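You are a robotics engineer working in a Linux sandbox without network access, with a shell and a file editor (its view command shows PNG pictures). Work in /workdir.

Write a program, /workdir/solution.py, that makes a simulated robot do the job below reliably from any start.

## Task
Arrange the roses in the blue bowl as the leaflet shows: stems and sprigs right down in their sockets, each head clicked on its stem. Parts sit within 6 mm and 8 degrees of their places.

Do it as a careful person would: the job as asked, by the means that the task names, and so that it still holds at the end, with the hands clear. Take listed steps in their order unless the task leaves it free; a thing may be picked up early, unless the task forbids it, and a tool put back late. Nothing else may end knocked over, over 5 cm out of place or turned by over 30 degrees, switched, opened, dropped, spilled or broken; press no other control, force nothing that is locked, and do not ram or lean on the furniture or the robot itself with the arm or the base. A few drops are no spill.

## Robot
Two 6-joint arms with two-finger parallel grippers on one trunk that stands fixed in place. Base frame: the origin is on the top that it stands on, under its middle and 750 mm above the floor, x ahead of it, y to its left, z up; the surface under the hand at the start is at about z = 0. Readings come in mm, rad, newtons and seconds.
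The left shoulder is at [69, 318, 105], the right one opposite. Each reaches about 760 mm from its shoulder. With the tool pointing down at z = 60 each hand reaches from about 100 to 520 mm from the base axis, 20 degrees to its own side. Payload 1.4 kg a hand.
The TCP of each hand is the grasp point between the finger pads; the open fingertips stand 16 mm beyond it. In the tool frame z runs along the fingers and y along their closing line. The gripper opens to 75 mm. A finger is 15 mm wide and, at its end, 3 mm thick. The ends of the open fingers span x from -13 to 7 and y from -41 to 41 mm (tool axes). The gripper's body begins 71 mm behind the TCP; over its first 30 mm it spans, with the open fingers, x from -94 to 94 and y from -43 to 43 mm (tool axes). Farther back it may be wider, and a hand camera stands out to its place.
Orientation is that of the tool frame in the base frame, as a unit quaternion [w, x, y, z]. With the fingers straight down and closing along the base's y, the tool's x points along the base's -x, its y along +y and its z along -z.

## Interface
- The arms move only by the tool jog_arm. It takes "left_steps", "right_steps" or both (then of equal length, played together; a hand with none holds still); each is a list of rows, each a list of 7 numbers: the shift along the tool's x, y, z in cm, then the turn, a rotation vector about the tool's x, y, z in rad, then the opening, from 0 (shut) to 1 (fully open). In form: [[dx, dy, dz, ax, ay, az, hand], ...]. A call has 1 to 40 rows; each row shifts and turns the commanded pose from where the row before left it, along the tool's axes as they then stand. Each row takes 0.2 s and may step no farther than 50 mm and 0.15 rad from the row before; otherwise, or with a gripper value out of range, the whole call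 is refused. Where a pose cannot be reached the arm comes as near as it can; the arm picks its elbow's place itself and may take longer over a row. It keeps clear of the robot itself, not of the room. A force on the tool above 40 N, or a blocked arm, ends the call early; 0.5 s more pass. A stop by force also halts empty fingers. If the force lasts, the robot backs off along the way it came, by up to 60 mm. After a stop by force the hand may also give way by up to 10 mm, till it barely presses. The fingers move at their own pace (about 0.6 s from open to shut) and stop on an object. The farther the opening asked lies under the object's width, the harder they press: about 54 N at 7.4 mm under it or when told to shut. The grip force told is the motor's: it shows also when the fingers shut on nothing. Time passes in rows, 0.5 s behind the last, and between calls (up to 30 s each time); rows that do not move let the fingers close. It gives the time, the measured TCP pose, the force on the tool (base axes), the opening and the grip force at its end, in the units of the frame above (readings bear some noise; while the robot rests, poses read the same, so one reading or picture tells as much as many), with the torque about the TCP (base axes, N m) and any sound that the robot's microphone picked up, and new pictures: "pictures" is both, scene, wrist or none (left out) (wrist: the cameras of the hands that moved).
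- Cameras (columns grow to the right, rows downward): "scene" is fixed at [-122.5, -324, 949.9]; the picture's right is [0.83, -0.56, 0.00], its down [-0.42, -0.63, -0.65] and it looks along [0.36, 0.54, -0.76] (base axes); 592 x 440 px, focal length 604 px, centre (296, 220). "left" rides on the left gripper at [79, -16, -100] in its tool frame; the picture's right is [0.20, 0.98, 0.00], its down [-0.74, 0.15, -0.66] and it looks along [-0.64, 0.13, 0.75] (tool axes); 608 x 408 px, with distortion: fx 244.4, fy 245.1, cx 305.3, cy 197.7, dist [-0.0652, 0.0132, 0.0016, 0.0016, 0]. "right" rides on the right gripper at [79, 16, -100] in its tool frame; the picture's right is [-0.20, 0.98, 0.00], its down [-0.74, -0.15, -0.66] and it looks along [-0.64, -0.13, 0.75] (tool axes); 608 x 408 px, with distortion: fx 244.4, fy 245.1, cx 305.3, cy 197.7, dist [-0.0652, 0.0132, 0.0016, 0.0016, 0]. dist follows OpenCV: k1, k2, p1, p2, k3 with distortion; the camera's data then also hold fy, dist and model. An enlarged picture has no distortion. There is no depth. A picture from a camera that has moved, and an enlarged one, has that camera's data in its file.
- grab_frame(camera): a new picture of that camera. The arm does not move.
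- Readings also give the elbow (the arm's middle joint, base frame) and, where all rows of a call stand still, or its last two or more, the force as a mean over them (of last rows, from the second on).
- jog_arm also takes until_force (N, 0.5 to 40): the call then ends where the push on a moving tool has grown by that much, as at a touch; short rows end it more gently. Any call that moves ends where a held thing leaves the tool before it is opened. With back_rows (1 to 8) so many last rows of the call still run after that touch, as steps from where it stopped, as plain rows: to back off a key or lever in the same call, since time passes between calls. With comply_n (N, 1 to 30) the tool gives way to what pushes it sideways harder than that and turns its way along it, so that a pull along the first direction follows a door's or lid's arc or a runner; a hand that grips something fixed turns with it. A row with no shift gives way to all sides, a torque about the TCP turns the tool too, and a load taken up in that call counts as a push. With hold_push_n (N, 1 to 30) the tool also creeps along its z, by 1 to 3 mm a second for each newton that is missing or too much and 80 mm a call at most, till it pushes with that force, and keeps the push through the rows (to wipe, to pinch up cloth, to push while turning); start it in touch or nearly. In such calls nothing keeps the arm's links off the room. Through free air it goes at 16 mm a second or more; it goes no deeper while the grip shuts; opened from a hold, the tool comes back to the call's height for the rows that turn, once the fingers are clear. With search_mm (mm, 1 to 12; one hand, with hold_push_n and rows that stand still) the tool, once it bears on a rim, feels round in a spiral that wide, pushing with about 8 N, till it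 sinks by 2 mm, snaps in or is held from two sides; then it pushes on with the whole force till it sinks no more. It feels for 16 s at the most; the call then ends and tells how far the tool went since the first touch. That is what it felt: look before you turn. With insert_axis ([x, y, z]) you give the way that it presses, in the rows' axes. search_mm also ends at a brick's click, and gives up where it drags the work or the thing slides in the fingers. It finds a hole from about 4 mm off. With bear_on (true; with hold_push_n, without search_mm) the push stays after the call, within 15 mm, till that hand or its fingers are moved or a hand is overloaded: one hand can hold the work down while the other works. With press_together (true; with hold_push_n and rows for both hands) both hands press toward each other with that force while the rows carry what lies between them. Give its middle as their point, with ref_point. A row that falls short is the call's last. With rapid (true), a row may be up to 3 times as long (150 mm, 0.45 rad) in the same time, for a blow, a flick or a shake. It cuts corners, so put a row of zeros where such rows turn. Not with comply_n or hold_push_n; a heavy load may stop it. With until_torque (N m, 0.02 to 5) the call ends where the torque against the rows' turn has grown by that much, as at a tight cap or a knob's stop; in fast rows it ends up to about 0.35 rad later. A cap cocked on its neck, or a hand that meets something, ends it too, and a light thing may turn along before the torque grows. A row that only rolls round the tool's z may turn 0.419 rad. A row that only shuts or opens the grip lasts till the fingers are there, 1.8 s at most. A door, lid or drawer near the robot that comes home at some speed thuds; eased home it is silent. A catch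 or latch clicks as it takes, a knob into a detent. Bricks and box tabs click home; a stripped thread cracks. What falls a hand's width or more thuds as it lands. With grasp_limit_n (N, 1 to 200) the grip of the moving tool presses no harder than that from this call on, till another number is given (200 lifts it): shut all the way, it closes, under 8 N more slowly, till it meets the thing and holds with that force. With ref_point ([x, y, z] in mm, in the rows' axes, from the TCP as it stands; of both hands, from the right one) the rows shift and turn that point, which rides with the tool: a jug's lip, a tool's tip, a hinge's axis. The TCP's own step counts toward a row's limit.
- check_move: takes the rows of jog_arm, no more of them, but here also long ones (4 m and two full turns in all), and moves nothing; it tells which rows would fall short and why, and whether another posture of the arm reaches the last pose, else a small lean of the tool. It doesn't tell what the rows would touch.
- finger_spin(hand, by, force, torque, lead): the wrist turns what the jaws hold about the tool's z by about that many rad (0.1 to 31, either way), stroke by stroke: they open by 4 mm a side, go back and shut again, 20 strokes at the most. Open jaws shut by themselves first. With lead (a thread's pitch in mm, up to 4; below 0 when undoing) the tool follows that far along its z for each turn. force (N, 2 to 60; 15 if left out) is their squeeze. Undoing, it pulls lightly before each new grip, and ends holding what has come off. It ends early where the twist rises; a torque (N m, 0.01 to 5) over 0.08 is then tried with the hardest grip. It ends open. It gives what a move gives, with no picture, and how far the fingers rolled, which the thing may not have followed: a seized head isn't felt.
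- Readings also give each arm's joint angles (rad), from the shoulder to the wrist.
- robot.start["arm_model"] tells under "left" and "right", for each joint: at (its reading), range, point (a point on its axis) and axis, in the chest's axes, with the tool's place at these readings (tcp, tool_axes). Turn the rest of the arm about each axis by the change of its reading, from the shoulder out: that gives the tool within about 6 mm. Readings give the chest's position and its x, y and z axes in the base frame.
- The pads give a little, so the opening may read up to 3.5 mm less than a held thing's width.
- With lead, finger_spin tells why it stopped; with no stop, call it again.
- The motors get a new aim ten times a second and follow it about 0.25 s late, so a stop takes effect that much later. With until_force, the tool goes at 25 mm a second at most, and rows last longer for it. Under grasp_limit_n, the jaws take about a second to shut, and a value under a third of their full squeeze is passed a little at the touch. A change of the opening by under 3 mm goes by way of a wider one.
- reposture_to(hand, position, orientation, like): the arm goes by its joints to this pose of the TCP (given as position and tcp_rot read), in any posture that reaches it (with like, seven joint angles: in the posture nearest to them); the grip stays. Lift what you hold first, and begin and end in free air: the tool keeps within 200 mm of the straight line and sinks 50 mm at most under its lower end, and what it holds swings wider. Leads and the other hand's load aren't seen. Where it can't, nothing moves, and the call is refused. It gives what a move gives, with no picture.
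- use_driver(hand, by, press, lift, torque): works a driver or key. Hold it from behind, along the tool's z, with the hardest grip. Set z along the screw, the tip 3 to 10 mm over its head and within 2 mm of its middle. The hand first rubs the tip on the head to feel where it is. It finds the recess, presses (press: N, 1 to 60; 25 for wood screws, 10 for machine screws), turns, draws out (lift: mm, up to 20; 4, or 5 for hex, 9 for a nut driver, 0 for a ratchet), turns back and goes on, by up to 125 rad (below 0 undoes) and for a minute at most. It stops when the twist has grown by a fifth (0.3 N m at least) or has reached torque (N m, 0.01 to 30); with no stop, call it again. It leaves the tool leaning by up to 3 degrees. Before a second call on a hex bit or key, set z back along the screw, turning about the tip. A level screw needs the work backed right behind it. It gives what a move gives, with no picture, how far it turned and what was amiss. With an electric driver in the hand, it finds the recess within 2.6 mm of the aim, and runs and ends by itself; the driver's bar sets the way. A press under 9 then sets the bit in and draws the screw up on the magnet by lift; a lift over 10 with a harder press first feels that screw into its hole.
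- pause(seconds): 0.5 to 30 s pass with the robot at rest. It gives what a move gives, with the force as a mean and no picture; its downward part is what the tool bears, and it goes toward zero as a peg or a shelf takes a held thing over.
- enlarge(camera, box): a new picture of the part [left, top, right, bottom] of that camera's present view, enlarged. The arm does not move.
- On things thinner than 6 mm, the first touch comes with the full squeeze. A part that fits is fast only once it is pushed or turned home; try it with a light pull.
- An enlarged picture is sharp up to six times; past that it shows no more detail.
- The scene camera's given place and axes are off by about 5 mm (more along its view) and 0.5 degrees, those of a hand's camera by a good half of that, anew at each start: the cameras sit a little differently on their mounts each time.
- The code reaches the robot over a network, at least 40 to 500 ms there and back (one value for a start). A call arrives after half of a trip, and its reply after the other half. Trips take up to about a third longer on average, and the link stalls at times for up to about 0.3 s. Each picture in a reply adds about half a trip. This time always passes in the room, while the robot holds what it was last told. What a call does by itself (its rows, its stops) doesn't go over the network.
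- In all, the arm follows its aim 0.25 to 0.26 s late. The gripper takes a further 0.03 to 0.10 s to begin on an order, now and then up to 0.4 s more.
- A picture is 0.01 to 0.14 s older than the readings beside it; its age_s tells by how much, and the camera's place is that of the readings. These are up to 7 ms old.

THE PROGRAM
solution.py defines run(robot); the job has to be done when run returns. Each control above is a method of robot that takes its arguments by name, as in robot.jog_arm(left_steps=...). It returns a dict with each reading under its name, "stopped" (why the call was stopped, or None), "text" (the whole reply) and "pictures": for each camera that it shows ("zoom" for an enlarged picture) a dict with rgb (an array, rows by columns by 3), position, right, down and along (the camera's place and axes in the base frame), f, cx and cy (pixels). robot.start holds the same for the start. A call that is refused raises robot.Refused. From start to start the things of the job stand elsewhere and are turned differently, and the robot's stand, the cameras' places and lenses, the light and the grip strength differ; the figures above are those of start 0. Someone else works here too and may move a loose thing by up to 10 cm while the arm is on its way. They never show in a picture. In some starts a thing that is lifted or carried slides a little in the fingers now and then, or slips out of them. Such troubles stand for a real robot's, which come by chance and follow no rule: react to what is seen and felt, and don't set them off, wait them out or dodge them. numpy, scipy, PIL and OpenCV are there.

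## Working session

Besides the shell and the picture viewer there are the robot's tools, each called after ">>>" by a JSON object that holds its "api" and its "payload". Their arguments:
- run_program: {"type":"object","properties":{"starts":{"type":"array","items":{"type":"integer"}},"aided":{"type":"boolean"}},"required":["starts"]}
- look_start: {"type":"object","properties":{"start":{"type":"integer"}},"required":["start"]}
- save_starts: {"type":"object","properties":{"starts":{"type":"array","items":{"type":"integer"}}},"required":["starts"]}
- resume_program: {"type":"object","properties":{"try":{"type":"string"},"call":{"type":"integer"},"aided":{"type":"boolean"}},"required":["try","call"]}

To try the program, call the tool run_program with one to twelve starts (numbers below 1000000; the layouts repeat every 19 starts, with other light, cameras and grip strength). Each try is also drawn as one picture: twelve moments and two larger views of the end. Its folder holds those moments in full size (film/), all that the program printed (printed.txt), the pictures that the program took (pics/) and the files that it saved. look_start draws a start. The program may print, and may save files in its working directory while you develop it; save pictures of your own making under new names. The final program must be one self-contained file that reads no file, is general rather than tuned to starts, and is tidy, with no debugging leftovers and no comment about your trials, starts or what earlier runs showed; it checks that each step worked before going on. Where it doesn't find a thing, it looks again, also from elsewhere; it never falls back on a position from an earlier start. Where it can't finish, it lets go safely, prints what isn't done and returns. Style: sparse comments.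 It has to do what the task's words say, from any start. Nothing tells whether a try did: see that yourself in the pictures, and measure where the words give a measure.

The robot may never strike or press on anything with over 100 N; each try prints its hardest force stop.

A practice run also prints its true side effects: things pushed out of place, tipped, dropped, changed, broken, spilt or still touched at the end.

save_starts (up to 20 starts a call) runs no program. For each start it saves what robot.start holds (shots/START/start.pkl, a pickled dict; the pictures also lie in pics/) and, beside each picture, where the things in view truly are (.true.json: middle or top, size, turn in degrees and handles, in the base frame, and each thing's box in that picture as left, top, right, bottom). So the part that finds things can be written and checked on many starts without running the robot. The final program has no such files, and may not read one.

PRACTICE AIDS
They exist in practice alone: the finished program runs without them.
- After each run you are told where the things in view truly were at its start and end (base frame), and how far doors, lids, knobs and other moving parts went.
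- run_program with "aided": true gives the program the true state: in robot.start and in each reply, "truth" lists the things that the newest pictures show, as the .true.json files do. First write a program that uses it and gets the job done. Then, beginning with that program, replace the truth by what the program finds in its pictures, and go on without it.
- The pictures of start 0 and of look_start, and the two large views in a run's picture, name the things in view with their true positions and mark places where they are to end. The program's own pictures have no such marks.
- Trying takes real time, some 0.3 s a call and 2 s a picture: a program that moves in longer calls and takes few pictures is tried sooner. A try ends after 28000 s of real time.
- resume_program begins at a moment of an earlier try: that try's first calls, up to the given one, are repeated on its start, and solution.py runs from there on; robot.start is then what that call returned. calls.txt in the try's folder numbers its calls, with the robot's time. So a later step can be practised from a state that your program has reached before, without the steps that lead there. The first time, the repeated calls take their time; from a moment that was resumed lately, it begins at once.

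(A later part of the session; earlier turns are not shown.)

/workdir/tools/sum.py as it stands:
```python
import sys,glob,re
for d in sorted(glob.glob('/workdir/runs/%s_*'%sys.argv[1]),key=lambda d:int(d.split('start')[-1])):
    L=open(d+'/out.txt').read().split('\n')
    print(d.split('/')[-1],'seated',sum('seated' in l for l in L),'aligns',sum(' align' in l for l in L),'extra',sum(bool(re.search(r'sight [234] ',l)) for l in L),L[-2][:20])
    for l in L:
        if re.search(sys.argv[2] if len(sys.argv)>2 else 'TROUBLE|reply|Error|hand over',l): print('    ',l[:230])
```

```bash
cd /workdir; cp final.py solution.py; python3 tools/sum.py 031 'FAULT|TROUBLE|Error|put down|resync' | cut -c1-170 | head -90
```

```text
031_start418 seated 14 aligns 28 extra 7 [2006 3930s cpu927] 
     [288 488s cpu66] FAULT: let go at [321.9, 233.0, 271.3] 29.50
     [290 488s cpu66] TROUBLE the left arm was stopped: let go for a test
     [373 654s cpu102] TROUBLE the fingers missed the sprig
     [490 878s cpu151] TROUBLE no sprig is within reach
     [583 1064s cpu191] TROUBLE the sprig is not where it was
     [675 1253s cpu244] TROUBLE the sprig is not where it was
     [764 1398s cpu293] TROUBLE no sprig is to be seen
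     [849 1557s cpu332] TROUBLE no sprig is within reach
     [935 1726s cpu389] TROUBLE no sprig is within reach
     [1020 1888s cpu435] TROUBLE no sprig is to be seen
     [1107 2076s cpu478] TROUBLE the sprig is not where it was
     [1194 2213s cpu520] TROUBLE no sprig is within reach
     [1282 2401s cpu562] TROUBLE the sprig is not where it was
     [1370 2546s cpu627] TROUBLE no sprig is within reach
     [1495 2836s cpu714] FAULT: let go at [242.8, 184.8, 258.6] 45.80
     [1497 2836s cpu714] TROUBLE the left arm was stopped: let go for a test
     [1598 3062s cpu773] FAULT: let go at [501.0, 58.0, 39.6] 46.00
     [1600 3062s cpu773] TROUBLE the left arm was stopped: let go for a test
     [1637 3144s cpu795] put down Line(foot=array([160.35, 107.42,  31.29]), axis=array([-0.39, -0.88, -0.27])) 0.00 26
     [1749 3396s cpu858] put down Line(foot=array([134.15,  65.76,  31.29]), axis=array([ 0.96,  0.04, -0.27])) 0.05 6
031_start420 seated 15 aligns 34 extra 18 [973 1668s cpu288] s
     [232 347s cpu56] FAULT: let go at [407.4, 395.9, 295.1] 4.90
     [234 347s cpu56] TROUBLE the left arm was stopped: let go for a test
     [321 491s cpu103] put down Line(foot=array([92.94, 23.29,  3.  ]), axis=array([0.89, 0.46, 0.  ])) 0.03 12
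     [350 562s cpu107] FAULT: let go at [210.0, 162.9, 83.1] 4.90
     [352 562s cpu107] TROUBLE the right arm was stopped: let go for a test
     [454 728s cpu180] put down Line(foot=array([205.19, 144.27,   3.  ]), axis=array([-0.93, -0.37,  0.  ])) 0.01 27
     [618 1047s cpu202] FAULT: let go at [473.9, 109.6, 236.8] 46.10
     [620 1047s cpu202] TROUBLE the left arm was stopped: let go for a test
     [772 1323s cpu260] TROUBLE the red head shows from too few sides
031_start433 seated 15 aligns 31 extra 7 [679 1362s cpu148] s
     [72 132s cpu37] FAULT: let go at [294.0, 359.5, 121.9] 5.10
     [74 132s cpu37] TROUBLE the left arm was stopped: let go for a test
     [171 318s cpu51] FAULT: let go at [348.2, 360.7, 123.2] 5.10
     [173 318s cpu51] TROUBLE the left arm was stopped: let go for a test
     [190 361s cpu53] TROUBLE something is in the way of the left hand
     [399 775s cpu81] FAULT: let go at [213.0, 104.7, 106.6] 46.40
     [401 775s cpu81] TROUBLE the left arm was stopped: let go for a test
031_start436 seated 7 aligns 18 extra 8 
     [77 118s cpu39] FAULT: let go at [337.9, 253.7, 212.5] 5.00
     [79 118s cpu39] TROUBLE the left arm was stopped: let go for a test
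     [302 465s cpu101] TROUBLE no stem is within reach
     [376 562s cpu135] TROUBLE no stem is within reach
     [446 674s cpu173] TROUBLE no stem is within reach
     [516 790s cpu204] TROUBLE no stem is within reach
     [586 901s cpu238] TROUBLE no stem is within reach
     [656 1012s cpu279] TROUBLE no stem is within reach
     [726 1131s cpu317] TROUBLE no stem is within reach
     [796 1241s cpu348] TROUBLE no stem is within reach
     [866 1343s cpu386] TROUBLE no stem is within reach
     [936 1447s cpu417] TROUBLE no stem is within reach
     [1006 1554s cpu455] TROUBLE no stem is within reach
     [1088 1703s cpu499] FAULT: let go at [419.9, 126.1, 191.4] 30.00
     [1090 1703s cpu499] TROUBLE the left arm was stopped: let go for a test
     [1260 1989s cpu557] FAULT: let go at [308.5, 277.0, 331.7] 29.40
     [1262 1989s cpu558] TROUBLE the left arm was stopped: let go for a test
     [1357 2160s cpu602] TROUBLE the fingers missed the sprig
     [1450 2328s cpu661] TROUBLE the sprig is not where it was
     [1542 2503s cpu737] TROUBLE the sprig is not where it was
     [1633 2670s cpu812] TROUBLE the sprig is not where it was
     [1728 2838s cpu870] TROUBLE the fingers missed the sprig
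     [1827 3023s cpu1002] put down Line(foot=array([141.38, 184.03,   2.48]), axis=array([0.38, 0.91, 0.13])) 0.00 41
     [1871 3135s cpu1010] TROUBLE the left arm cannot reach along the way
     [1881 3154s cpu1058] put down Line(foot=array([80.84, 85.45,  2.48]), axis=array([ 0.9 , -0.42,  0.13])) 0.01 33
     [1896 3217s cpu1062] TROUBLE the sprig is not where it was
     ValueError: cannot reshape array of size 0 into shape (0,newaxis)
```

```bash
cd /workdir; tail -42 runs/031_start436/out.txt | grep -v '\^\^\|~~' | cut -c1-190; grep -n "stock" runs/031_start436/out.txt | sed -n '2,8p' | cut -c1-330; ls runs/031_start436/*.pkl | head -12 | xargs -n1 basename | tr '\n' ' '
```

```text
[1995 3394s cpu1109] route left [116.46  39.25] 11 2
[2002 3419s cpu1110]   sight 0 [] [] chi 0 0.80
[2003 3419s cpu1110]   sight 1 [(5, 2.07), (55, -0.71)] [] chi 1 0.15
[2004 3419s cpu1110] fix None 0 False 0.00
[2004 3419s cpu1111] fix None 10 False 12.13
[2004 3419s cpu1111]   sight 2 [] [] chi 0 0
[2004 3419s cpu1111] Traceback (most recent call last):
  File "/workdir/harness.py", line 40, in wrap
    try: fn(Spy(robot))
  File "/workdir/main.py", line 2044, in run
    job.work()
  File "/workdir/main.py", line 2011, in work
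    self.advance(step[0], self.open_slots(*step), setbacks[step])
  File "/workdir/harness.py", line 77, in advance
    return _advance(self,*a)
  File "/workdir/main.py", line 1971, in advance
    self.place(arm, slot, setbacks)
  File "/workdir/main.py", line 1936, in place
    vague = self.align(arm, slot, tolerance)
  File "/workdir/main.py", line 1866, in align
    vague = self.measure(arm, slot, tolerance if attempt else 1.2)
  File "/workdir/main.py", line 1833, in measure
    worth, q = self.watch(arm, slot, screw(-seat.axis * (kind.depth + 8)) @ arm.pose, sides)
  File "/workdir/main.py", line 1777, in watch
    best = viewpoint(arm.mate, seat.foot, room, quality, INNER)
  File "/workdir/main.py", line 1008, in viewpoint
    worth = quality(eyes)
  File "/workdir/main.py", line 1775, in quality
    return 4 * self.openness(eyes, slot, hand) * np.minimum(apart / .85, 1) * np.maximum(level, 0) * over_rim
  File "/workdir/main.py", line 1582, in openness
    return openness(eyes, points, widened(np.concatenate([tubes, extra, *parts]), 6), widened(greens[greens[:, 6] < 20], 5))
  File "/workdir/main.py", line 1036, in openness
    return (seen * (1 - .5 * muddled)).reshape(count, -1).mean(1)
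ValueError: cannot reshape array of size 0 into shape (0,newaxis)

57:[154 217s cpu72] stock 15 ste [400 365   8]; ste [348 365   8]; ste [505 363   8]; ste [294 360   8]; ste [453 364   8]; spr [498 293   8]; spr [427 300   8]; spr [423 127   8]; ste [364 342  11][ 0.75 -0.67  0.  ]; red [154  99   2]; red [498 138   8]; red [498  55   9]; whi [332  55   9]; whi [413  55  11]; whi [496 222   7
157:[376 562s cpu134] stock 10 spr [427 299   8]; spr [499 294   8]; spr [424 127   8]; ste [449 265  11][-0.74  0.67  0.  ]; red [155  99   2]; red [498 139   8]; red [498  55   9]; whi [331  55  11]; whi [413  55  12]; whi [496 221   9]
175:[446 674s cpu171] stock 11 spr [498 292   8]; spr [428 300   8]; spr [422 127   8]; spr [419 287   8]; ste [452 270  11][-0.79  0.62  0.  ]; red [155  99   2]; red [497 138   9]; red [497  54  10]; whi [331  54  10]; whi [413  55  11]; whi [495 221   9]
194:[516 790s cpu203] stock 11 spr [496 292   8]; spr [428 300   8]; spr [423 127   8]; ste [364 342  11][ 0.75 -0.66  0.  ]; red [155  99   2]; red [498 138   9]; red [498  55   9]; red [330 456  -1]; whi [331  55  10]; whi [414  55  11]; whi [496 221   8]
211:[586 901s cpu237] stock 10 spr [499 293   8]; spr [427 300   8]; spr [422 128   8]; ste [369 344  11][ 0.71 -0.71  0.  ]; red [155  99   2]; red [497 139   9]; red [498  55   8]; whi [331  55  10]; whi [413  55  12]; whi [496 221   9]
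231:[656 1012s cpu278] stock 10 spr [422 128   8]; spr [427 301   8]; spr [497 293   8]; ste [450 271  11][-0.78  0.62  0.  ]; red [155  99   2]; red [497 139   9]; red [498  55   9]; whi [331  55  11]; whi [413  55  12]; whi [495 222   9]
250:[726 1131s cpu316] stock 10 spr [422 128   8]; spr [498 293   8]; spr [428 301   8]; ste [365 345  11][ 0.73 -0.68  0.  ]; red [155  99   2]; red [498 139   8]; red [498  55   8]; whi [331  55  10]; whi [413  55  11]; whi [495 222   9]
job065.pkl job1006.pkl job1076.pkl job1180.pkl job1216.pkl job1249.pkl job1350.pkl job1447.pkl job1538.pkl job154.pkl job1630.pkl job1721.pkl 
```

View /workdir/runs/031_start436/film.png

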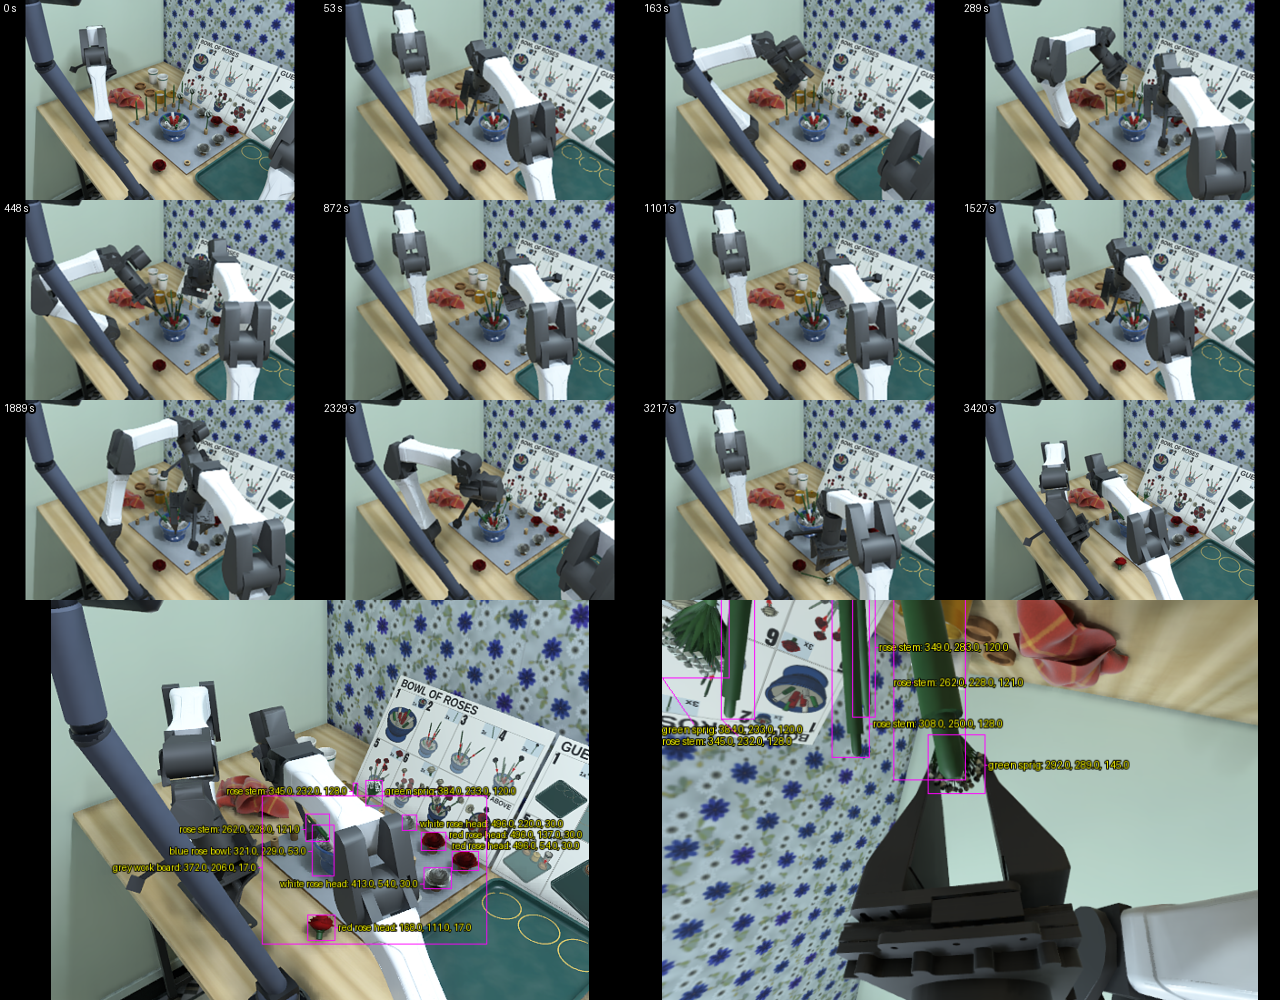

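```bash
cd /workdir; ls; wc -l src/*.py final.py; cmp solution.py final_030.py && echo same; cat build.sh; cat tools/ed.py
```

```text
__pycache__
bowlfit.pkl
bowlfit.py
build.sh
dev.py
exp.py
final.py
final_030.py
harness.py
kin.py
kinfit.py
main.py
pics
runs
shots
sol_dev.py
sol_exp.py
sol_resume.py
sol_slip.py
solution.py
src
src_011
src_013
src_015
src_016
src_018
src_025
src_029
src_030
start0
tools
vis.py
   153 src/a_base.py
   276 src/b_arm.py
   384 src/c_view.py
   223 src/d_plan.py
   238 src/e_find.py
   776 src/f_job.py
  2018 final.py
  4068 total
same
#!/bin/sh
cd /workdir; cat src/[a-z]_*.py > main.py; grep -v '#dev$' main.py | sed -E "s/, tag='[a-z]*'//" > final.py
def sub(path, *pairs):
    path='/workdir/'+path
    s=open(path).read()
    for a,b in zip(pairs[::2],pairs[1::2]):
        if isinstance(a,tuple):
            assert s.count(a[0])==1,(path,a,s.count(a[0])); i=s.index(a[0]); j=s.index(a[1],i) if a[1] else len(s); s=s[:i]+b+s[j:]
        else:
            assert s.count(a)==1,(path,a,s.count(a)); s=s.replace(a,b)
    open(path,'w').write(s)
```

```bash
cd /workdir; cat src/d_plan.py
```

```text
# ---------------------------------------------------------------- parts and room to move

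class Kind(namedtuple('Kind', 'name length radius grip width depth retreat shape')):
    """radius: of its green shaft; grip: where along it the fingers like to hold it, and its width there; depth: how far
    it slides onto its seat; retreat: how far the hand then draws back; shape: capsules (from, to, radius)."""

    def girth(self, s):
        return self.width if s > self.grip - 18 else 2 * self.radius


STEM = Kind('stem', 122, 3, 95, 6, 28.6, 52, ((3, 119, 3),))
SPRIG = Kind('sprig', 120, 2.25, 106, 32, 28.6, 52, ((2, 95, 2.5), (104, 104, 16)))
RED = Kind('red head', 44, 5.5, 28, 49, 9, 38, ((5, 12, 6), (27, 27, 24)))
WHITE = RED._replace(name='white head')
HEADS = (RED, WHITE)
FOLDED, PARKED = vec(-.45, .25, 1.2, 0, 0), vec(0, -.15, 1.1, 0, 0)
LEVERS = vec(450, 450, 350, 240, 170, 110)
# spots in a hand camera's picture that its fingers leave free
AHEAD = [(-.25, -.35), (0, -.35), (.25, -.35)]
INNER = AHEAD + [(-.6, -.4), (.6, -.4), (0, -.13), (0, -.04), (0, .07)]
OUTER = list(product((-.93, .93), (-.5, -.15, .2, .55)))
BOARD = np.array([[-110, -190], [207, 175]])  # its corners, from the bowl's middle
MAST = np.array([capsule(vec(0, 0, 10), vec(0, 0, 60), 52), capsule(vec(0, 0, 90), vec(-190, 0, 630), 38)])


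class Part:
    def __init__(self, kind, line, doubt=.06):
        self.kind, self.line, self.doubt = kind, line, doubt  # doubt: of its axis, in rad

    @property
    def upright(self):
        return self.line.axis[2] > .75

    @property
    def spot(self):
        return self.line.at(self.kind.grip)

    @property
    def bottom(self):
        return min(self.line.at(s)[2] - r for a, b, r in self.kind.shape for s in (a, b))

    def capsules(self):
        return np.array([capsule(self.line.at(a), self.line.at(b), r) for a, b, r in self.kind.shape])

    def moved(self, T):
        return Part(self.kind, self.line.moved(T), self.doubt)

    def raised(self, s, height):
        """Its line when it is lifted at s; a rod stays down at its other end."""
        if self.kind in HEADS:
            return self.line.moved(screw(height / 2 * UP))
        end = self.line.at(self.kind.length * (s < self.kind.length / 2))
        return self.line.moved(screw(0, turn_onto(self.line.at(s) - end, self.line.at(s) + height * UP - end), end))


class Table(namedtuple('Table', 'centre box ceiling')):
    """centre: where the bowl stood at first; box: the surveyed part; ceiling: the height that unseen things may reach."""

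    def on_board(self, points, margin=0):
        at = (points - self.centre)[..., :2]
        return np.all((at > BOARD[0] + margin) & (at < BOARD[1] - margin), axis=-1)

    def floor(self, points, margin=0):
        return BOARD_Z * self.on_board(points, margin)

    def gaps(self, points, sink=0):
        """Outside the box there may be low things, and the leaflet stands behind it."""
        x, y, z = np.moveaxis(points, -1, 0)
        (_, right), (far, left) = self.box
        above = z + sink - np.maximum(self.ceiling, self.floor(points, -10))
        beside = np.maximum(np.minimum(y - right, left - y), z - 110)
        return np.minimum.reduce([above, beside, far + .42 * z - x])


class Room:
    """What an arm must keep clear of. With touch, its fingertips and its load may reach that far into the table."""

    def __init__(self, capsules, table, touch=0):
        self.capsules, self.guard, self.table, self.touch = np.concatenate([MAST, *capsules]), MAST, table, touch

    def add_arm(self, arm, q=None, opening=None):
        """The robot guards itself by the poses that it reads, so these count as well as the true ones."""
        self.capsules = np.r_[self.capsules, widened(arm.body(q, opening), 8)]
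        self.guard = np.r_[self.guard, widened(arm.body(q, opening, False), 5)]

    def gaps(self, points, sink=0):
        return np.minimum(capsule_gaps(points, self.capsules).min(-1), self.table.gaps(points, sink))

    def clearance(self, arm, q, opening, held=None):
        """The least gap for each set of joint angles; all but the fingers and the held part need 6 mm more."""
        frames, read, shape = arm.frames(q), arm.links(q), arm.shape(opening)
        groups = [(i, c, 6 * (k > 0), 5) for k, (i, c) in enumerate(shape[:4])]
        if held:
            groups.append((5, moved_capsules(arm.tool, held.capsules()), 0, np.inf))
        upper, radii = (x[2:] for x in beads(shape[4][1]))
        gaps = [capsule_gaps(apply(T[1], upper), c).min((1, 2)) - radii[0] - 6 for T, c in ((frames, self.capsules), (read, self.guard))]
        for link, capsules, spare, slim in groups:
            centres, radii = beads(capsules)
            guard = np.r_[self.guard, widened(shape[5][1], 6)]
            gap = self.gaps(apply(frames[link], centres), self.touch * (radii < slim))
            gap = np.minimum(gap, capsule_gaps(apply(read[link], centres), guard).min(-1))
            if link == 5:
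                gap = np.minimum(gap, capsule_gaps(apply(inverse(read[1]) @ read[5], centres), shape[4][1])[..., 0])
            gaps.append((gap - radii - spare).min(1))
        return np.min(gaps, axis=0)

    def rate(self, arm, poses, shifts, opening, held=None):
        """How good each tool pose is, together with its shifted copies: above 0 is feasible."""
        q = np.array([arm.joints_for(frame(p=shift) @ poses) for shift in shifts])
        score = np.minimum(arm.margin(q).min(0) * 100 - 4, 20)
        for joints in q:
            alive = score > 0
            if alive.any():
                score[alive] = np.minimum(score[alive], self.clearance(arm, joints[alive], opening, held))
        return score

    def route(self, arm, goal, random, slack=0):
        """Way points in joint angles from the arm's place to the goal, or None. Two trees grow toward each other."""
        opening, ends = max(arm.width, arm.opening), np.array([arm.q, goal])
        gaps, margin = self.clearance(arm, ends, opening, arm.held), min(arm.margin(ends).min() - .01, .1)
        if not gaps[1] > -slack:
            LOG('route ends', arm.name, gaps, goal)  #dev
            return None

        def advance(a, b, spare):
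            n = int(norm((b - a) * LEVERS) / 14) + 1
            path = a + np.arange(1, n + 1)[:, None] / n * (b - a)
            wanted = np.minimum(spare, (gaps - 2.5 + norm((path[:, None] - ends) * LEVERS, axis=2) * spare / 250).min(1))
            for k in range(0, n, 12):
                piece = path[k:k + 12]
                free = (self.clearance(arm, piece, opening, arm.held) >= wanted[k:k + 12]) & (arm.margin(piece) > margin)
                if not free.all():
                    return (path[k + free.argmin() - 2] if k + free.argmin() > 1 else None), False
            return b, True

        def grow(tree, target, spare):
            way = min(tree, key=lambda w: norm((w[-1] - target) * LEVERS))
            q, arrived = advance(way[-1], target, spare)
            if q is not None:
                tree.append(way + [q])
            return q, arrived

        trees, lift = ([[ends[0]]], [[ends[1]]]), vec(0, -1, 0, 0, 0, 0)
        for k in range(600):
            spare, side = (18 if k < 300 else 8), k % 2
            target = ends[side] + lift * .12 * (k // 2)
            if k > 9:
                near = trees[side][random.integers(len(trees[side]))][-1]
                target = near + (random.normal(0, 1, 6) + lift * .7) * random.uniform(20, 130) / LEVERS
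            target = np.clip(target, arm.limits[:, 0] + margin + .01, arm.limits[:, 1] - margin - .01)
            q, _ = grow(trees[side], target, spare)
            if q is not None and grow(trees[1 - side], q, spare)[1]:
                way, short = trees[0][-1] + trees[1][-1][-2::-1], []
                while len(way) > 1:
                    way = way[next((i for i in range(len(way) - 1, 1, -1) if advance(way[0], way[i], spare)[1]), 1):]
                    short.append(way[0])
                LOG('route', arm.name, gaps, k, len(short)) if k > 9 else 0  #dev
                return short
        LOG('no route', arm.name, gaps, ends)  #dev
        return None


def hand_poses(line, s, tilt, count=24):
    """Tool poses all round a part, with the TCP at s and the fingers tilted from the way to its foot."""
    e = heading(np.arange(count) * 2 * np.pi / count)[:, :2] @ normals(line.axis)
    x = e * np.cos(tilt) - line.axis * np.sin(tilt)
    z = -e * np.sin(tilt) - line.axis * np.cos(tilt)
    return frame(np.stack([x, np.cross(z, x), z], -1), line.at(s))


def holding(held, line):
    """Tool poses all round a line that lay the held line on it."""
    turns = rot(np.outer(np.arange(36) * 10 * DEG, line.axis)) @ np.c_[(*normals(line.axis), line.axis)]
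    return frame(turns, line.foot) @ inverse(frame(np.c_[(*normals(held.axis), held.axis)], held.foot))


def aimed_poses(arm, eyes, target, spots):
    """Tool poses, many for each place of the camera, that show the target at one of these spots of the picture."""
    sight, lens = unit(target - eyes), inverse(arm.true_mount())
    down = unit(across(UP, sight))
    rolls = (-1.5, -1, -.6, -.2, .2, .6, 1, 1.5)
    turns = np.array([rot(UP * roll) @ rot(turn_onto(vec(*spot, 1), UP)) for roll in rolls for spot in spots])
    R = np.stack([np.cross(down, sight), down, sight], -1)
    return frame(R[:, None] @ turns, eyes[:, None]) @ lens


def viewpoint(arm, target, room, quality, spots):
    """The joint angles from which the arm's camera has the best view of the target, and how good that is."""
    turns, elevations = np.arange(0, 360, 10) * DEG, vec(-12, -3, 6, 15, 25, 37, 50, 62, 75) * DEG
    a, e, d = (g.ravel() for g in np.meshgrid(turns, elevations, [170, 230, 290, 350, 410]))
    eyes = target + (heading(a) * np.cos(e)[:, None] + np.outer(np.sin(e), UP)) * d[:, None]
    eyes = eyes[(room.gaps(eyes) > 35) & (norm(eyes - arm.pivots[1], axis=1) < 580)]
    worth = quality(eyes)
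    order = np.argsort(-worth)
    best = (-np.inf, None)
    for k in range(0, len(order), 24):
        batch = order[k:k + 24]
        if worth[batch[0]] <= best[0] + .1:
            break
        q = arm.joints_for(aimed_poses(arm, eyes[batch], target, spots))
        score = worth[batch, None] + np.minimum(arm.margin(q) - .25, 0) - .04 * abs(q - arm.q).sum(-1)
        score = np.where(arm.margin(q) > .06, score, -np.inf)
        rows, columns = np.indices(score.shape)[0, :, :6].ravel(), np.argsort(-score, axis=1)[:, :6].ravel()
        alive = score[rows, columns] > best[0]
        q, score = q[rows, columns][alive], score[rows, columns][alive]
        if len(q):
            folded = np.c_[q[:, :1], np.tile(FOLDED, (len(q), 1))]
            gap = np.min([room.clearance(arm, q + u * (folded - q), 75) + 80 * u for u in (0, .12, .3, .6)], axis=0)
            score = np.where(gap > 14, score + np.minimum(gap - 35, 0) / 40, -np.inf)
            if score.max() > best[0]:
                best = score.max(), q[score.argmax()]
    return best


def openness(eyes, points, blockers, greens):
    """For each eye, the share of the points that it sees, less a part for those with something green behind them."""
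    count = len(eyes)
    eyes, points = (x.reshape(-1, 3) for x in np.broadcast_arrays(eyes[:, None], points))
    seen = ~screened(points, eyes, blockers).any(1)
    muddled = screened(points, 2 * points - eyes, greens).any(1)
    return (seen * (1 - .5 * muddled)).reshape(count, -1).mean(1)
```

```bash
cd /workdir; sed -n 1,400p src/f_job.py
```

```text
# ---------------------------------------------------------------- the job

Plan = namedtuple('Plan', 'score arm part pose width opening way')
STEPS = ((STEM, (0, 1, 2)), (STEM, (3, 4, 5)), (SPRIG, (6, 7, 8)), (RED, (0, 1, 2)), (WHITE, (3, 4, 5)))
SLOTS = [(kind, index) for kind, indices in STEPS for index in indices]
# where a survey looks, from the bowl (x, y toward the arm's side, z), and from where (turn, elevation)
SURVEY = (((0, 0, 85), 0, 50), ((0, 0, 85), 35, 40), ((0, 0, 85), -35, 40),
          ((140, 70, 30), 0, 75), ((140, -70, 30), 0, 65), ((-130, 0, 30), 0, 65))
INSPECTION = (((0, 0, 130), 25, 30), ((0, 0, 130), -25, 45))
UPRIGHT_TILTS = (12, 20, 28, 36, 44, 52, 60)
LYING_TILTS = (-142, -132, -105, -90, -75, -60, -44, 28, 36, 44, 52, 60, 70, 80, 90, 105)
FINGERTIPS = np.array([[-13, 0, 16], [7, 0, 16]])
RISE, HOVER, UNSEEN_Z = 60, 22, 165


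def withdrawal(kind, seat, poses):
    """The shift that takes the opened fingers off a seated part: along it or, if they lie across it, straight back."""
    back = -poses[..., :3, 2]
    return np.where((back @ seat.axis)[..., None] > .42, kind.retreat * seat.axis, 42 * back)


class Job:
    def __init__(self, robot):
        self.robot = robot
        self.arms = left, right = Arm(robot, 'left'), Arm(robot, 'right')
        left.mate, right.mate = right, left
        self.scene = picture_pose(robot.start['pictures']['scene'])
        self.loose, self.placed, self.holders, self.misses, self.gains = [], {}, np.zeros((0, 7)), [], {}
        self.bowl, self.table, self.anchored, self.sure = None, None, False, False
        self.attempts, self.flops = Counter(), []
        self.random = np.random.default_rng(0)

    # -------- what stands where

    @property
    def middle(self):
        return apply(self.bowl, BOWL_MIDDLE)

    @property
    def carrier(self):
        return next((arm for arm in self.arms if arm.held), None)

    def seat(self, slot):
        """The line from where a part's foot enters its seat."""
        kind, index = slot
        return self.placed[STEM, index].line.slid(STEM.length) if kind in HEADS else SOCKETS[index].line.moved(self.bowl)

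    def seated(self, slot):
        return Part(slot[0], self.seat(slot).slid(-slot[0].depth))

    def bowl_body(self):
        ring = apply(self.bowl, heading(np.arange(13) * np.pi / 6) * 48 + 66 * UP)
        return np.array([capsule(a, b, 15) for a, b in zip(ring, ring[1:])] + [capsule(self.middle - 60 * UP, self.middle - 58 * UP, 54)])

    def part_capsules(self, without=()):
        return [p.capsules() for p in self.loose + list(self.placed.values()) if p not in without]

    def parts_in(self, slot):
        return [part for (_, index), part in self.placed.items() if index == slot[1]]

    def obstacles(self, without=(), brush=0):
        loose = np.concatenate([self.holders, *self.part_capsules([*without, *self.placed.values()])])
        return [self.bowl_body(), moved_capsules(self.bowl, TUBES), widened(loose, -brush), *self.part_capsules([*without, *self.loose])]

    def room(self, arm, without=(), mate=True, touch=0, brush=0):
        """The room of an arm, with the other arm where it is or, without mate, parked."""
        capsules = self.obstacles(without, brush)
        if mate and arm.mate.held:
            capsules.append(arm.mate.carried.capsules())
        room = Room(capsules, self.table, touch)
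        room.add_arm(arm.mate, None if mate else self.parked(arm.mate))
        return room

    # -------- moving

    def travel(self, arm, goal, insist=True):
        """Goes to the goal by a free way; if need be, the other arm is sent off first."""
        for slack in (0, 3, 7) if insist else (0, 0):
            way = self.room(arm).route(arm, goal, self.random, slack)
            if way is not None and arm.follow(way):
                return True
            if not insist and way is None:
                break
            if insist and not arm.mate.held:
                self.park(arm.mate)
        if insist:
            raise Trouble('no free way for the %s arm' % arm.name)
        return False

    def parked(self, arm):
        away = np.sign(arm.pivots[0, 1])
        return np.r_[away * (1.2 if away * self.middle[1] > 0 else .2), PARKED]

    def park(self, arm):
        return norm(arm.q - self.parked(arm)) < .15 or self.travel(arm, self.parked(arm), False)

    def make_way(self, arm, joints):
        """Sends the other arm off if it stands near these joint angles."""
        centres, radii = beads(np.concatenate([arm.body(q, 75) for q in joints]))
        if (capsule_gaps(centres, arm.mate.body()).min(1) - radii).min() < 36:
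            self.park(arm.mate)

    # -------- looking

    def look(self, arm, point=None, radius=None, without=(), tag=''):
        """An enlarged picture round a point, or a whole one, from an arm's camera or else the scene camera."""
        name, pose = (arm.name, arm.camera) if arm else ('scene', self.scene)
        lens = self.robot.start['pictures'][name]
        size = vec(*lens['rgb'].shape[1::-1])
        at, half = size / 2, size / 2
        if point is not None:
            c = apply(inverse(pose), point)
            K = np.array([[lens['f'], 0, lens['cx']], [0, lens.get('fy', lens['f']), lens['cy']], [0, 0, 1]], float)
            half = size * np.clip(lens['f'] * radius / max(c[2], 1) / size[1], 1 / 12, 1 / 2)
            at = cv2.projectPoints(c[None], np.zeros(3), np.zeros(3), K, np.array(lens.get('dist', np.zeros(5)), float))[0].ravel()
            at = np.clip(at, half, size - half)
        picture = self.robot.enlarge(camera=name, box=np.r_[at - half, at + half].tolist())['pictures']['zoom']
        view = View(picture, pose, self.gains.get(arm, 1.))
        view.arm = arm
        held = [a.carried.capsules() for a in self.arms if a.held and a.held not in without]
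        bodies = np.concatenate([a.body() for a in self.arms])
        view.bodies = np.concatenate([bodies[capsule_gaps(view.eye, bodies) > 8], *held])
        self.screen([view], without)
        SAVE(self, view, tag)  #dev
        return view

    def screen(self, views, without=()):
        parts = np.concatenate([MAST[:0], *self.part_capsules(without)])
        tubes = [] if self.bowl is None else [moved_capsules(self.bowl, TUBES[-3:])]
        for view in views:
            view.screens, view.clutter = np.r_[MAST, view.bodies, parts], np.concatenate([widened(parts[parts[:, 6] < 20], 1), *tubes])

    def fix(self, view, rough=0):
        """Registers a view on the bowl and calibrates its camera by that."""
        before = view.pose
        if rough:
            swing_to_bowl(view, self.bowl, rough)
        if view.arm not in self.gains:
            white_balance(view, self.bowl)
        covariance = register(view, self.bowl, *(((4, 3, 2, 1.5, 1), (20, 8)) if rough else ((3, 2, 1),)))
        moved = norm(apply(view.pose @ inverse(before), self.middle) - self.middle)
        LOG('fix', view.arm and view.arm.name, rough, covariance is not None, moved) if covariance is None or moved > 3 else 0  #dev
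        if covariance is None or (view.arm and len(view.arm.fixes) > 4 and moved > 14):
            view.pose = before
            return False
        if view.arm:
            view.arm.learn(view.pose, self.middle, covariance)
        if view.arm not in self.gains:
            self.gains[view.arm] = white_balance(view, self.bowl)
        return True

    def face(self, arm, target, turn, elevation, distance=290):
        """Brings the arm's camera to look at the target, turned by that much from the arm's own side."""
        own = rot(UP * turn * DEG) @ unit((arm.pivots[0] - target) * [1, 1, 0])
        wanted = target + distance * (own * np.cos(elevation * DEG) + UP * np.sin(elevation * DEG))
        _, q = viewpoint(arm, target, self.room(arm), lambda eyes: -norm(eyes - wanted, axis=1) / 120, AHEAD)
        return q is not None and self.travel(arm, q, False)

    def spot_bowl(self, arm):
        """Searches one camera's picture for the bowl. The first find sets the frame that all is measured in."""
        for spot in blue_spots(self.look(arm)):
            view = self.look(arm, spot, 100, tag='bowl')
            start, bowl = view.pose, place_bowl(view, spot)
            view.screens = view.screens[view.screens[:, 6] > 25]
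            if arm not in self.gains:
                white_balance(view, bowl)
            if register(view, bowl, (4, 3, 2, 1.5, 1), (20, 8) if arm else (5, 2)) is None:
                continue
            fitted, pixel = view.pose, view.pixel(apply(bowl, BOWL_MIDDLE))
            if arm not in self.gains:
                self.gains[arm] = white_balance(view, bowl)
            view.pose = start
            middle, turn = view.on_level(pixel, BOWL_MIDDLE[2]), rotvec((start @ inverse(fitted) @ bowl)[:3, :3])[2]
            LOG('bowl', middle, turn / DEG)  #dev
            if self.bowl is None:
                self.bowl = frame(rot(UP * turn), middle - BOWL_MIDDLE)
                self.table = Table(middle, middle[:2] + [[-400, -230], [200, 210]], UNSEEN_Z)
                if arm is None:
                    self.scene = self.bowl @ inverse(bowl) @ fitted
            turn = (turn - rotvec(self.bowl[:3, :3])[2] + 60 * DEG) % (120 * DEG) - 60 * DEG
            if norm(middle - self.middle) + 70 * abs(turn) > (4 if arm else 1.3):
                move = screw(middle - self.middle, turn * UP, self.middle)
                self.bowl, self.placed = move @ self.bowl, {slot: part.moved(move) for slot, part in self.placed.items()}
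                LOG('bowl moved', move[:3, 3], turn / DEG)  #dev
            return True
        return False

    def find_bowl(self):
        if self.bowl is not None:
            for arm in self.arms:
                self.park(arm)
        if self.spot_bowl(None):
            return
        for arm in self.arms:
            if self.bowl is None:
                arm.follow([np.r_[-.3 * np.sign(arm.pivots[0, 1]), FOLDED]])
            if (self.bowl is None or self.face(arm, self.middle, 0, 45, 350)) and (self.spot_bowl(None) or self.spot_bowl(arm)):
                return
        raise Trouble('the bowl is not to be seen')

    def anchor(self):
        """Shifts the frame so that the arms' stands, and with them the mast, lie where the robot has them."""
        shift = -np.mean([arm.params[9:12] for arm in self.arms], 0) * [1, 1, 0]
        move, self.anchored = screw(shift), True
        self.bowl, self.scene = move @ self.bowl, move @ self.scene
        self.table = Table(self.table.centre + shift, self.table.box + shift[:2], UNSEEN_Z)
        for arm in self.arms:
            arm.fixes = [(q, move @ camera, pivot + shift, covariance) for q, camera, pivot, covariance in arm.fixes]
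            arm.params[9:12] += shift
            arm.calibrate()
        LOG('anchor', shift, self.middle, [arm.params[9:12] for arm in self.arms])  #dev

    def survey(self, outlooks=SURVEY):
        """Looks over the table from many sides, calibrating the arms on the way, and takes stock of the parts."""
        self.find_bowl()
        self.loose, self.table, shots = [], self.table._replace(ceiling=UNSEEN_Z), []
        for arm in self.arms:
            arm.opening = 75
        for arm in self.arms:
            side = vec(1, np.sign(arm.pivots[0, 1]), 1)
            targets = [(self.bowl[:3, 3] + offset * side, turn, elevation) for offset, turn, elevation in outlooks]
            if outlooks is SURVEY:
                targets += product(self.misses[-2:], (-30, 30), [60])
            for target, turn, elevation in targets:
                if self.face(arm, target, turn + self.random.uniform(-15, 15), elevation):
                    if arm.shows(arm.pose, self.middle):
                        radius, rough = ((110, 45), (80, 18), (80, 9))[min(len(arm.fixes), 2)]
                        self.fix(self.look(arm, self.middle, radius, tag='cal'), rough)
                    shots.append((self.look(arm, tag='wide'), arm.q))
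            self.park(arm)
        if min(len(arm.fixes) for arm in self.arms) < 2:
            raise Trouble('a hand camera does not find the bowl')
        if not self.anchored:
            self.anchor()
        for view, q in shots:
            pose = view.arm.true_pose(q) @ view.arm.true_mount()
            view.pose, view.bodies = pose, moved_capsules(pose @ inverse(view.pose), view.bodies)
        views = [view for view, _ in shots]
        views += [self.look(None, self.bowl[:3, 3] + spot, r, tag='wide') for spot, r in ((vec(70, 0, 30), 200), (-110 * EX, 280))]
        self.audit(views)
        if len(self.placed) < len(SLOTS):
            self.take_stock(views)

    def stands(self, slot, views):
        """Whether the views show a part in the slot; None if they do not tell."""
        part = self.placed.get(slot) or self.seated(slot)
        self.screen(views, self.parts_in(slot))
        if part.kind in HEADS:
            views = [view for view in views if view.sees(part.spot + 15 * sphere(12)).mean() > .4]
            score = match_head(views, part, 2.5, 0)[0] if views else None
            LOG('stands', slot[0].name, slot[1], len(views), score) if slot in self.placed or score and score > .1 else 0  #dev
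            return score and bool(score > .27)
        scores = [score for view in views for score in [rod_shows(view, part.line)] if score is not None]
        LOG('stands', slot[0].name, slot[1], np.array(scores)) if scores and (slot in self.placed) != (np.median(scores) > .66) else 0  #dev
        return bool(np.percentile(scores, 75 if slot in self.placed else 50) > .66) if len(scores) > (slot not in self.placed) else None

    def audit(self, views):
        """Corrects the list of the filled slots. A stem that bears its head needs no look."""
        for slot in reversed(SLOTS):
            kind, index = slot
            if (STEM, index) in self.placed if kind in HEADS else len(self.parts_in(slot)) < 2:
                filled = self.stands(slot, views)
                if filled and slot not in self.placed:
                    self.placed[slot] = self.seated(slot)
                elif filled is False:
                    self.placed.pop(slot, None)
        self.screen(views)

    def take_stock(self, views):
        known = np.concatenate([moved_capsules(self.bowl, TUBES), *self.part_capsules()])
        survey = Survey(views, np.concatenate([self.bowl_body(), MAST] + [arm.body()[-3:] for arm in self.arms]), known, self.table)
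        missing, spare = Counter(slot[0] for slot in SLOTS if slot not in self.placed), min(len(self.misses), 2)
        self.holders = survey.holders()
        self.loose = survey.rods(Counter({kind: missing[kind] for kind in (STEM, SPRIG)}), spare)
        self.loose += [part for kind in HEADS if missing[kind] for part in survey.heads(kind, missing[kind] + spare)]
        centre = self.table.centre
        spots = np.array([p.line.at(s)[:2] for p in self.loose for s in (0, p.kind.length)] + [centre[:2] + 150, centre[:2] - 160])
        self.table = Table(centre, np.array([spots.min(0) - 120, np.minimum(spots.max(0) + [40, 60], [centre[0] + 225, np.inf])]), 0)
        STOCK(self)  #dev

    # -------- planning

    def places(self, arm, slot, held):
        """Tool poses that hold the part right down on its seat, and how good they are."""
        kind, seat = slot[0], self.seat(slot)
        poses = holding(held, seat.slid(-kind.depth))
        hold = -held.foot @ held.axis
        if hold < kind.depth + 10:
            return poses, np.zeros(len(poses))
        room, opening = self.room(arm, self.parts_in(slot), mate=False), kind.girth(hold) + 10
        score = room.rate(arm, poses, [0 * UP, 20 * seat.axis, withdrawal(kind, seat, poses)], opening)
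        good = score > 0
        if good.any():
            near = frame(p=seat.axis * (kind.depth + 8)) @ poses[good]
            score[good] = np.minimum(score[good], room.rate(arm, near, [0 * UP, (HOVER - 8) * seat.axis], opening))
            sight = self.openness((near @ arm.true_mount())[:, :3, 3], slot) * arm.shows(near, seat.at(-4))
            score[good] *= .35 + .65 * sight
        return poses, score

    def openness(self, eyes, slot, extra=np.zeros((0, 7))):
        kind, index = slot
        points = self.seat(slot).at(vec(-22, -12, -2, 9, 13) if kind in HEADS else vec(3, 10, 20, 32, 45))
        parts = [p.capsules() for key, p in self.placed.items() if key[1] != index]
        tubes = moved_capsules(self.bowl, np.delete(TUBES, index, 0))
        greens = np.concatenate([tubes[-3:], *parts, *[p.capsules() for p in self.loose]])
        return openness(eyes, points, widened(np.concatenate([tubes, extra, *parts]), 6), widened(greens[greens[:, 6] < 20], 5))

    def grasps(self, part):
        """Grasps of a part, with scores up to 1. If room is short, the hand rises less, and then may brush its neighbours."""
        plans = []
        for rise, brush, share in ((RISE, 0, 1), (RISE if part.upright and part.kind not in HEADS else 34, 0, .5), (RISE, 6, .05)):
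            if max((plan.score for plan in plans), default=0) < .1 * share:
                found = [plan for arm in self.arms for plan in self.arm_grasps(arm, part, rise, brush)]
                plans += [plan._replace(score=plan.score * share) for plan in found]
        trust = .2 ** sum(norm(miss - part.spot) < 20 for miss in self.misses)
        return [plan._replace(score=plan.score * trust) for plan in plans]

    def arm_grasps(self, arm, part, rise, brush):
        """The best grasp for each place along the part and tilt of the fingers."""
        kind, way = part.kind, rise * (part.line.axis if part.upright else UP)
        holds = [(kind.grip, tilt) for tilt in (UPRIGHT_TILTS if part.upright else LYING_TILTS)]
        if not part.upright and kind not in HEADS:
            holds += product((76, 66, 57, 49, 42, 30, 20, 12), (-110, -100, -90, -75, 75, 90, 100, 110))
        room = self.room(arm, [part], False, 0 if part.upright else 10, brush)
        others = widened(np.concatenate(self.obstacles([part])), 2)
        greens = widened(others[others[:, 6] < 6], 4)
        flops = np.array([plan.pose for plan in self.flops if plan.arm is arm]).reshape(-1, 4, 4)
        for s, tilt in holds:
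            poses, width = hand_poses(part.line, s, tilt * DEG), kind.girth(s)
            opening = min(width + (24 if part.upright or width > 10 else 14) * (.7 if brush else 1), 75)
            if not part.upright:
                poses = poses[(abs(poses[:, 2, 1]) < (.6 if kind in HEADS else .14)) & (poses[:, 2, 2] < (-.87 if width < 10 else -.6))]
                poses[:, 2, 3] += np.maximum(max(part.bottom, self.table.floor(part.spot)) - apply(poses, FINGERTIPS)[..., 2].min(1), 0)
            if len(poses):
                scores = np.minimum(room.rate(arm, poses, np.outer([0, .5, 1], way), opening) / 10, 1)
                unlike = norm((poses[:, None] - flops) * [1, 1, 1, .02], axis=(2, 3))
                scores *= np.prod(1 - .95 * np.exp(-(unlike / .6) ** 2), axis=1)
                good = scores > 0
                if good.any():
                    eyes = (poses[good] @ arm.true_mount())[:, :3, 3] + way
                    scores[good] *= .05 + .95 * openness(eyes, part.line.at(vec(.3, .5, .7, .9) * kind.length), others, greens) ** 2
                awkward = abs(tilt - (44 if kind in HEADS else 34)) if s == kind.grip else 70 + abs(abs(tilt) - 90) + (76 - s) / 4
                liking = np.exp(-awkward / 45 - norm(arm.pivots[0] - self.middle) / 800)
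                if scores.max() > 0:
                    yield Plan(scores.max() * liking, arm, part, poses[scores.argmax()], width, opening, way)

    def promise(self, arm, slot):
        """Less than 1 where the arm has tried before, or where the other arm stands too near to watch."""
        distance = norm((self.seat(slot).foot - arm.mate.pivots[0])[:2])
        return np.clip((distance - 170) / 80, .15, 1) * .5 ** self.attempts[arm, slot]

    def prospects(self, parts, slots):
        """For each part and slot, the best grasp; one that does not suit the slot scores next to nothing."""
        best, fits = {}, {}
        for part in parts:
            for plan in self.grasps(part):
                held = part.line.moved(inverse(plan.pose))
                for slot in slots:
                    key = plan.arm, slot, *np.rint(held.foot)
                    if key not in fits:
                        fits[key] = max(self.places(plan.arm, slot, held)[1].max() / 20 * self.promise(plan.arm, slot), 1e-7)
                    if (part, slot) not in best or plan.score * fits[key] > best[part, slot].score:
                        best[part, slot] = plan._replace(score=plan.score * fits[key])
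        return best

    def choose(self, kind, slots):
        """The next grasp and its slot, chosen so that the other slots can still be filled when the bowl is fuller."""
        parts, placed = [part for part in self.loose if part.kind is kind], self.placed
        now = self.prospects(parts, slots)
        if not parts:
            self.misses.append(self.random.uniform((60, self.middle[1] - 320, 20), (self.middle[0] + 150, self.middle[1] + 250, 20)))
        if not now:
            raise Trouble('no %s is %s' % (kind.name, 'within reach' if parts else 'to be seen'))
        self.placed = {**placed, **{slot: self.seated(slot) for slot in slots}}
        later = {pair: plan.score for pair, plan in self.prospects(parts * (len(slots) > 1), slots).items()}
        self.placed = placed

        def worth(pair):
            others, rest = [p for p in parts if p is not pair[0]], [s for s in slots if s != pair[1]]
            orders = permutations(others, min(len(others), len(rest)))
            outlook = max(np.prod([later.get(p, 0) + .002 for p in zip(order, rest)]) for order in orders)
            return now[pair].score * outlook * .85 ** slots.index(pair[1])

        pair = max(now, key=worth)
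        return now[pair], pair[1]

    # -------- picking

    def fetch(self, kind, slots):
        """Takes a part of this kind, and gives the slot that it is meant for."""
        for _ in range(3):
            plan, slot = self.choose(kind, slots)
            LOG('plan', kind.name, plan.part.line.foot, plan.score, plan.arm.name, angle(plan.pose[:3, 2], -plan.part.line.axis) / DEG, slot[1])  #dev
            self.flops.append(plan)
            self.make_way(plan.arm, plan.arm.joints_for(np.array([plan.pose, screw(plan.way) @ plan.pose])))
            if self.grasp(plan):
                self.flops.pop()
                self.loose.remove(plan.part)
```

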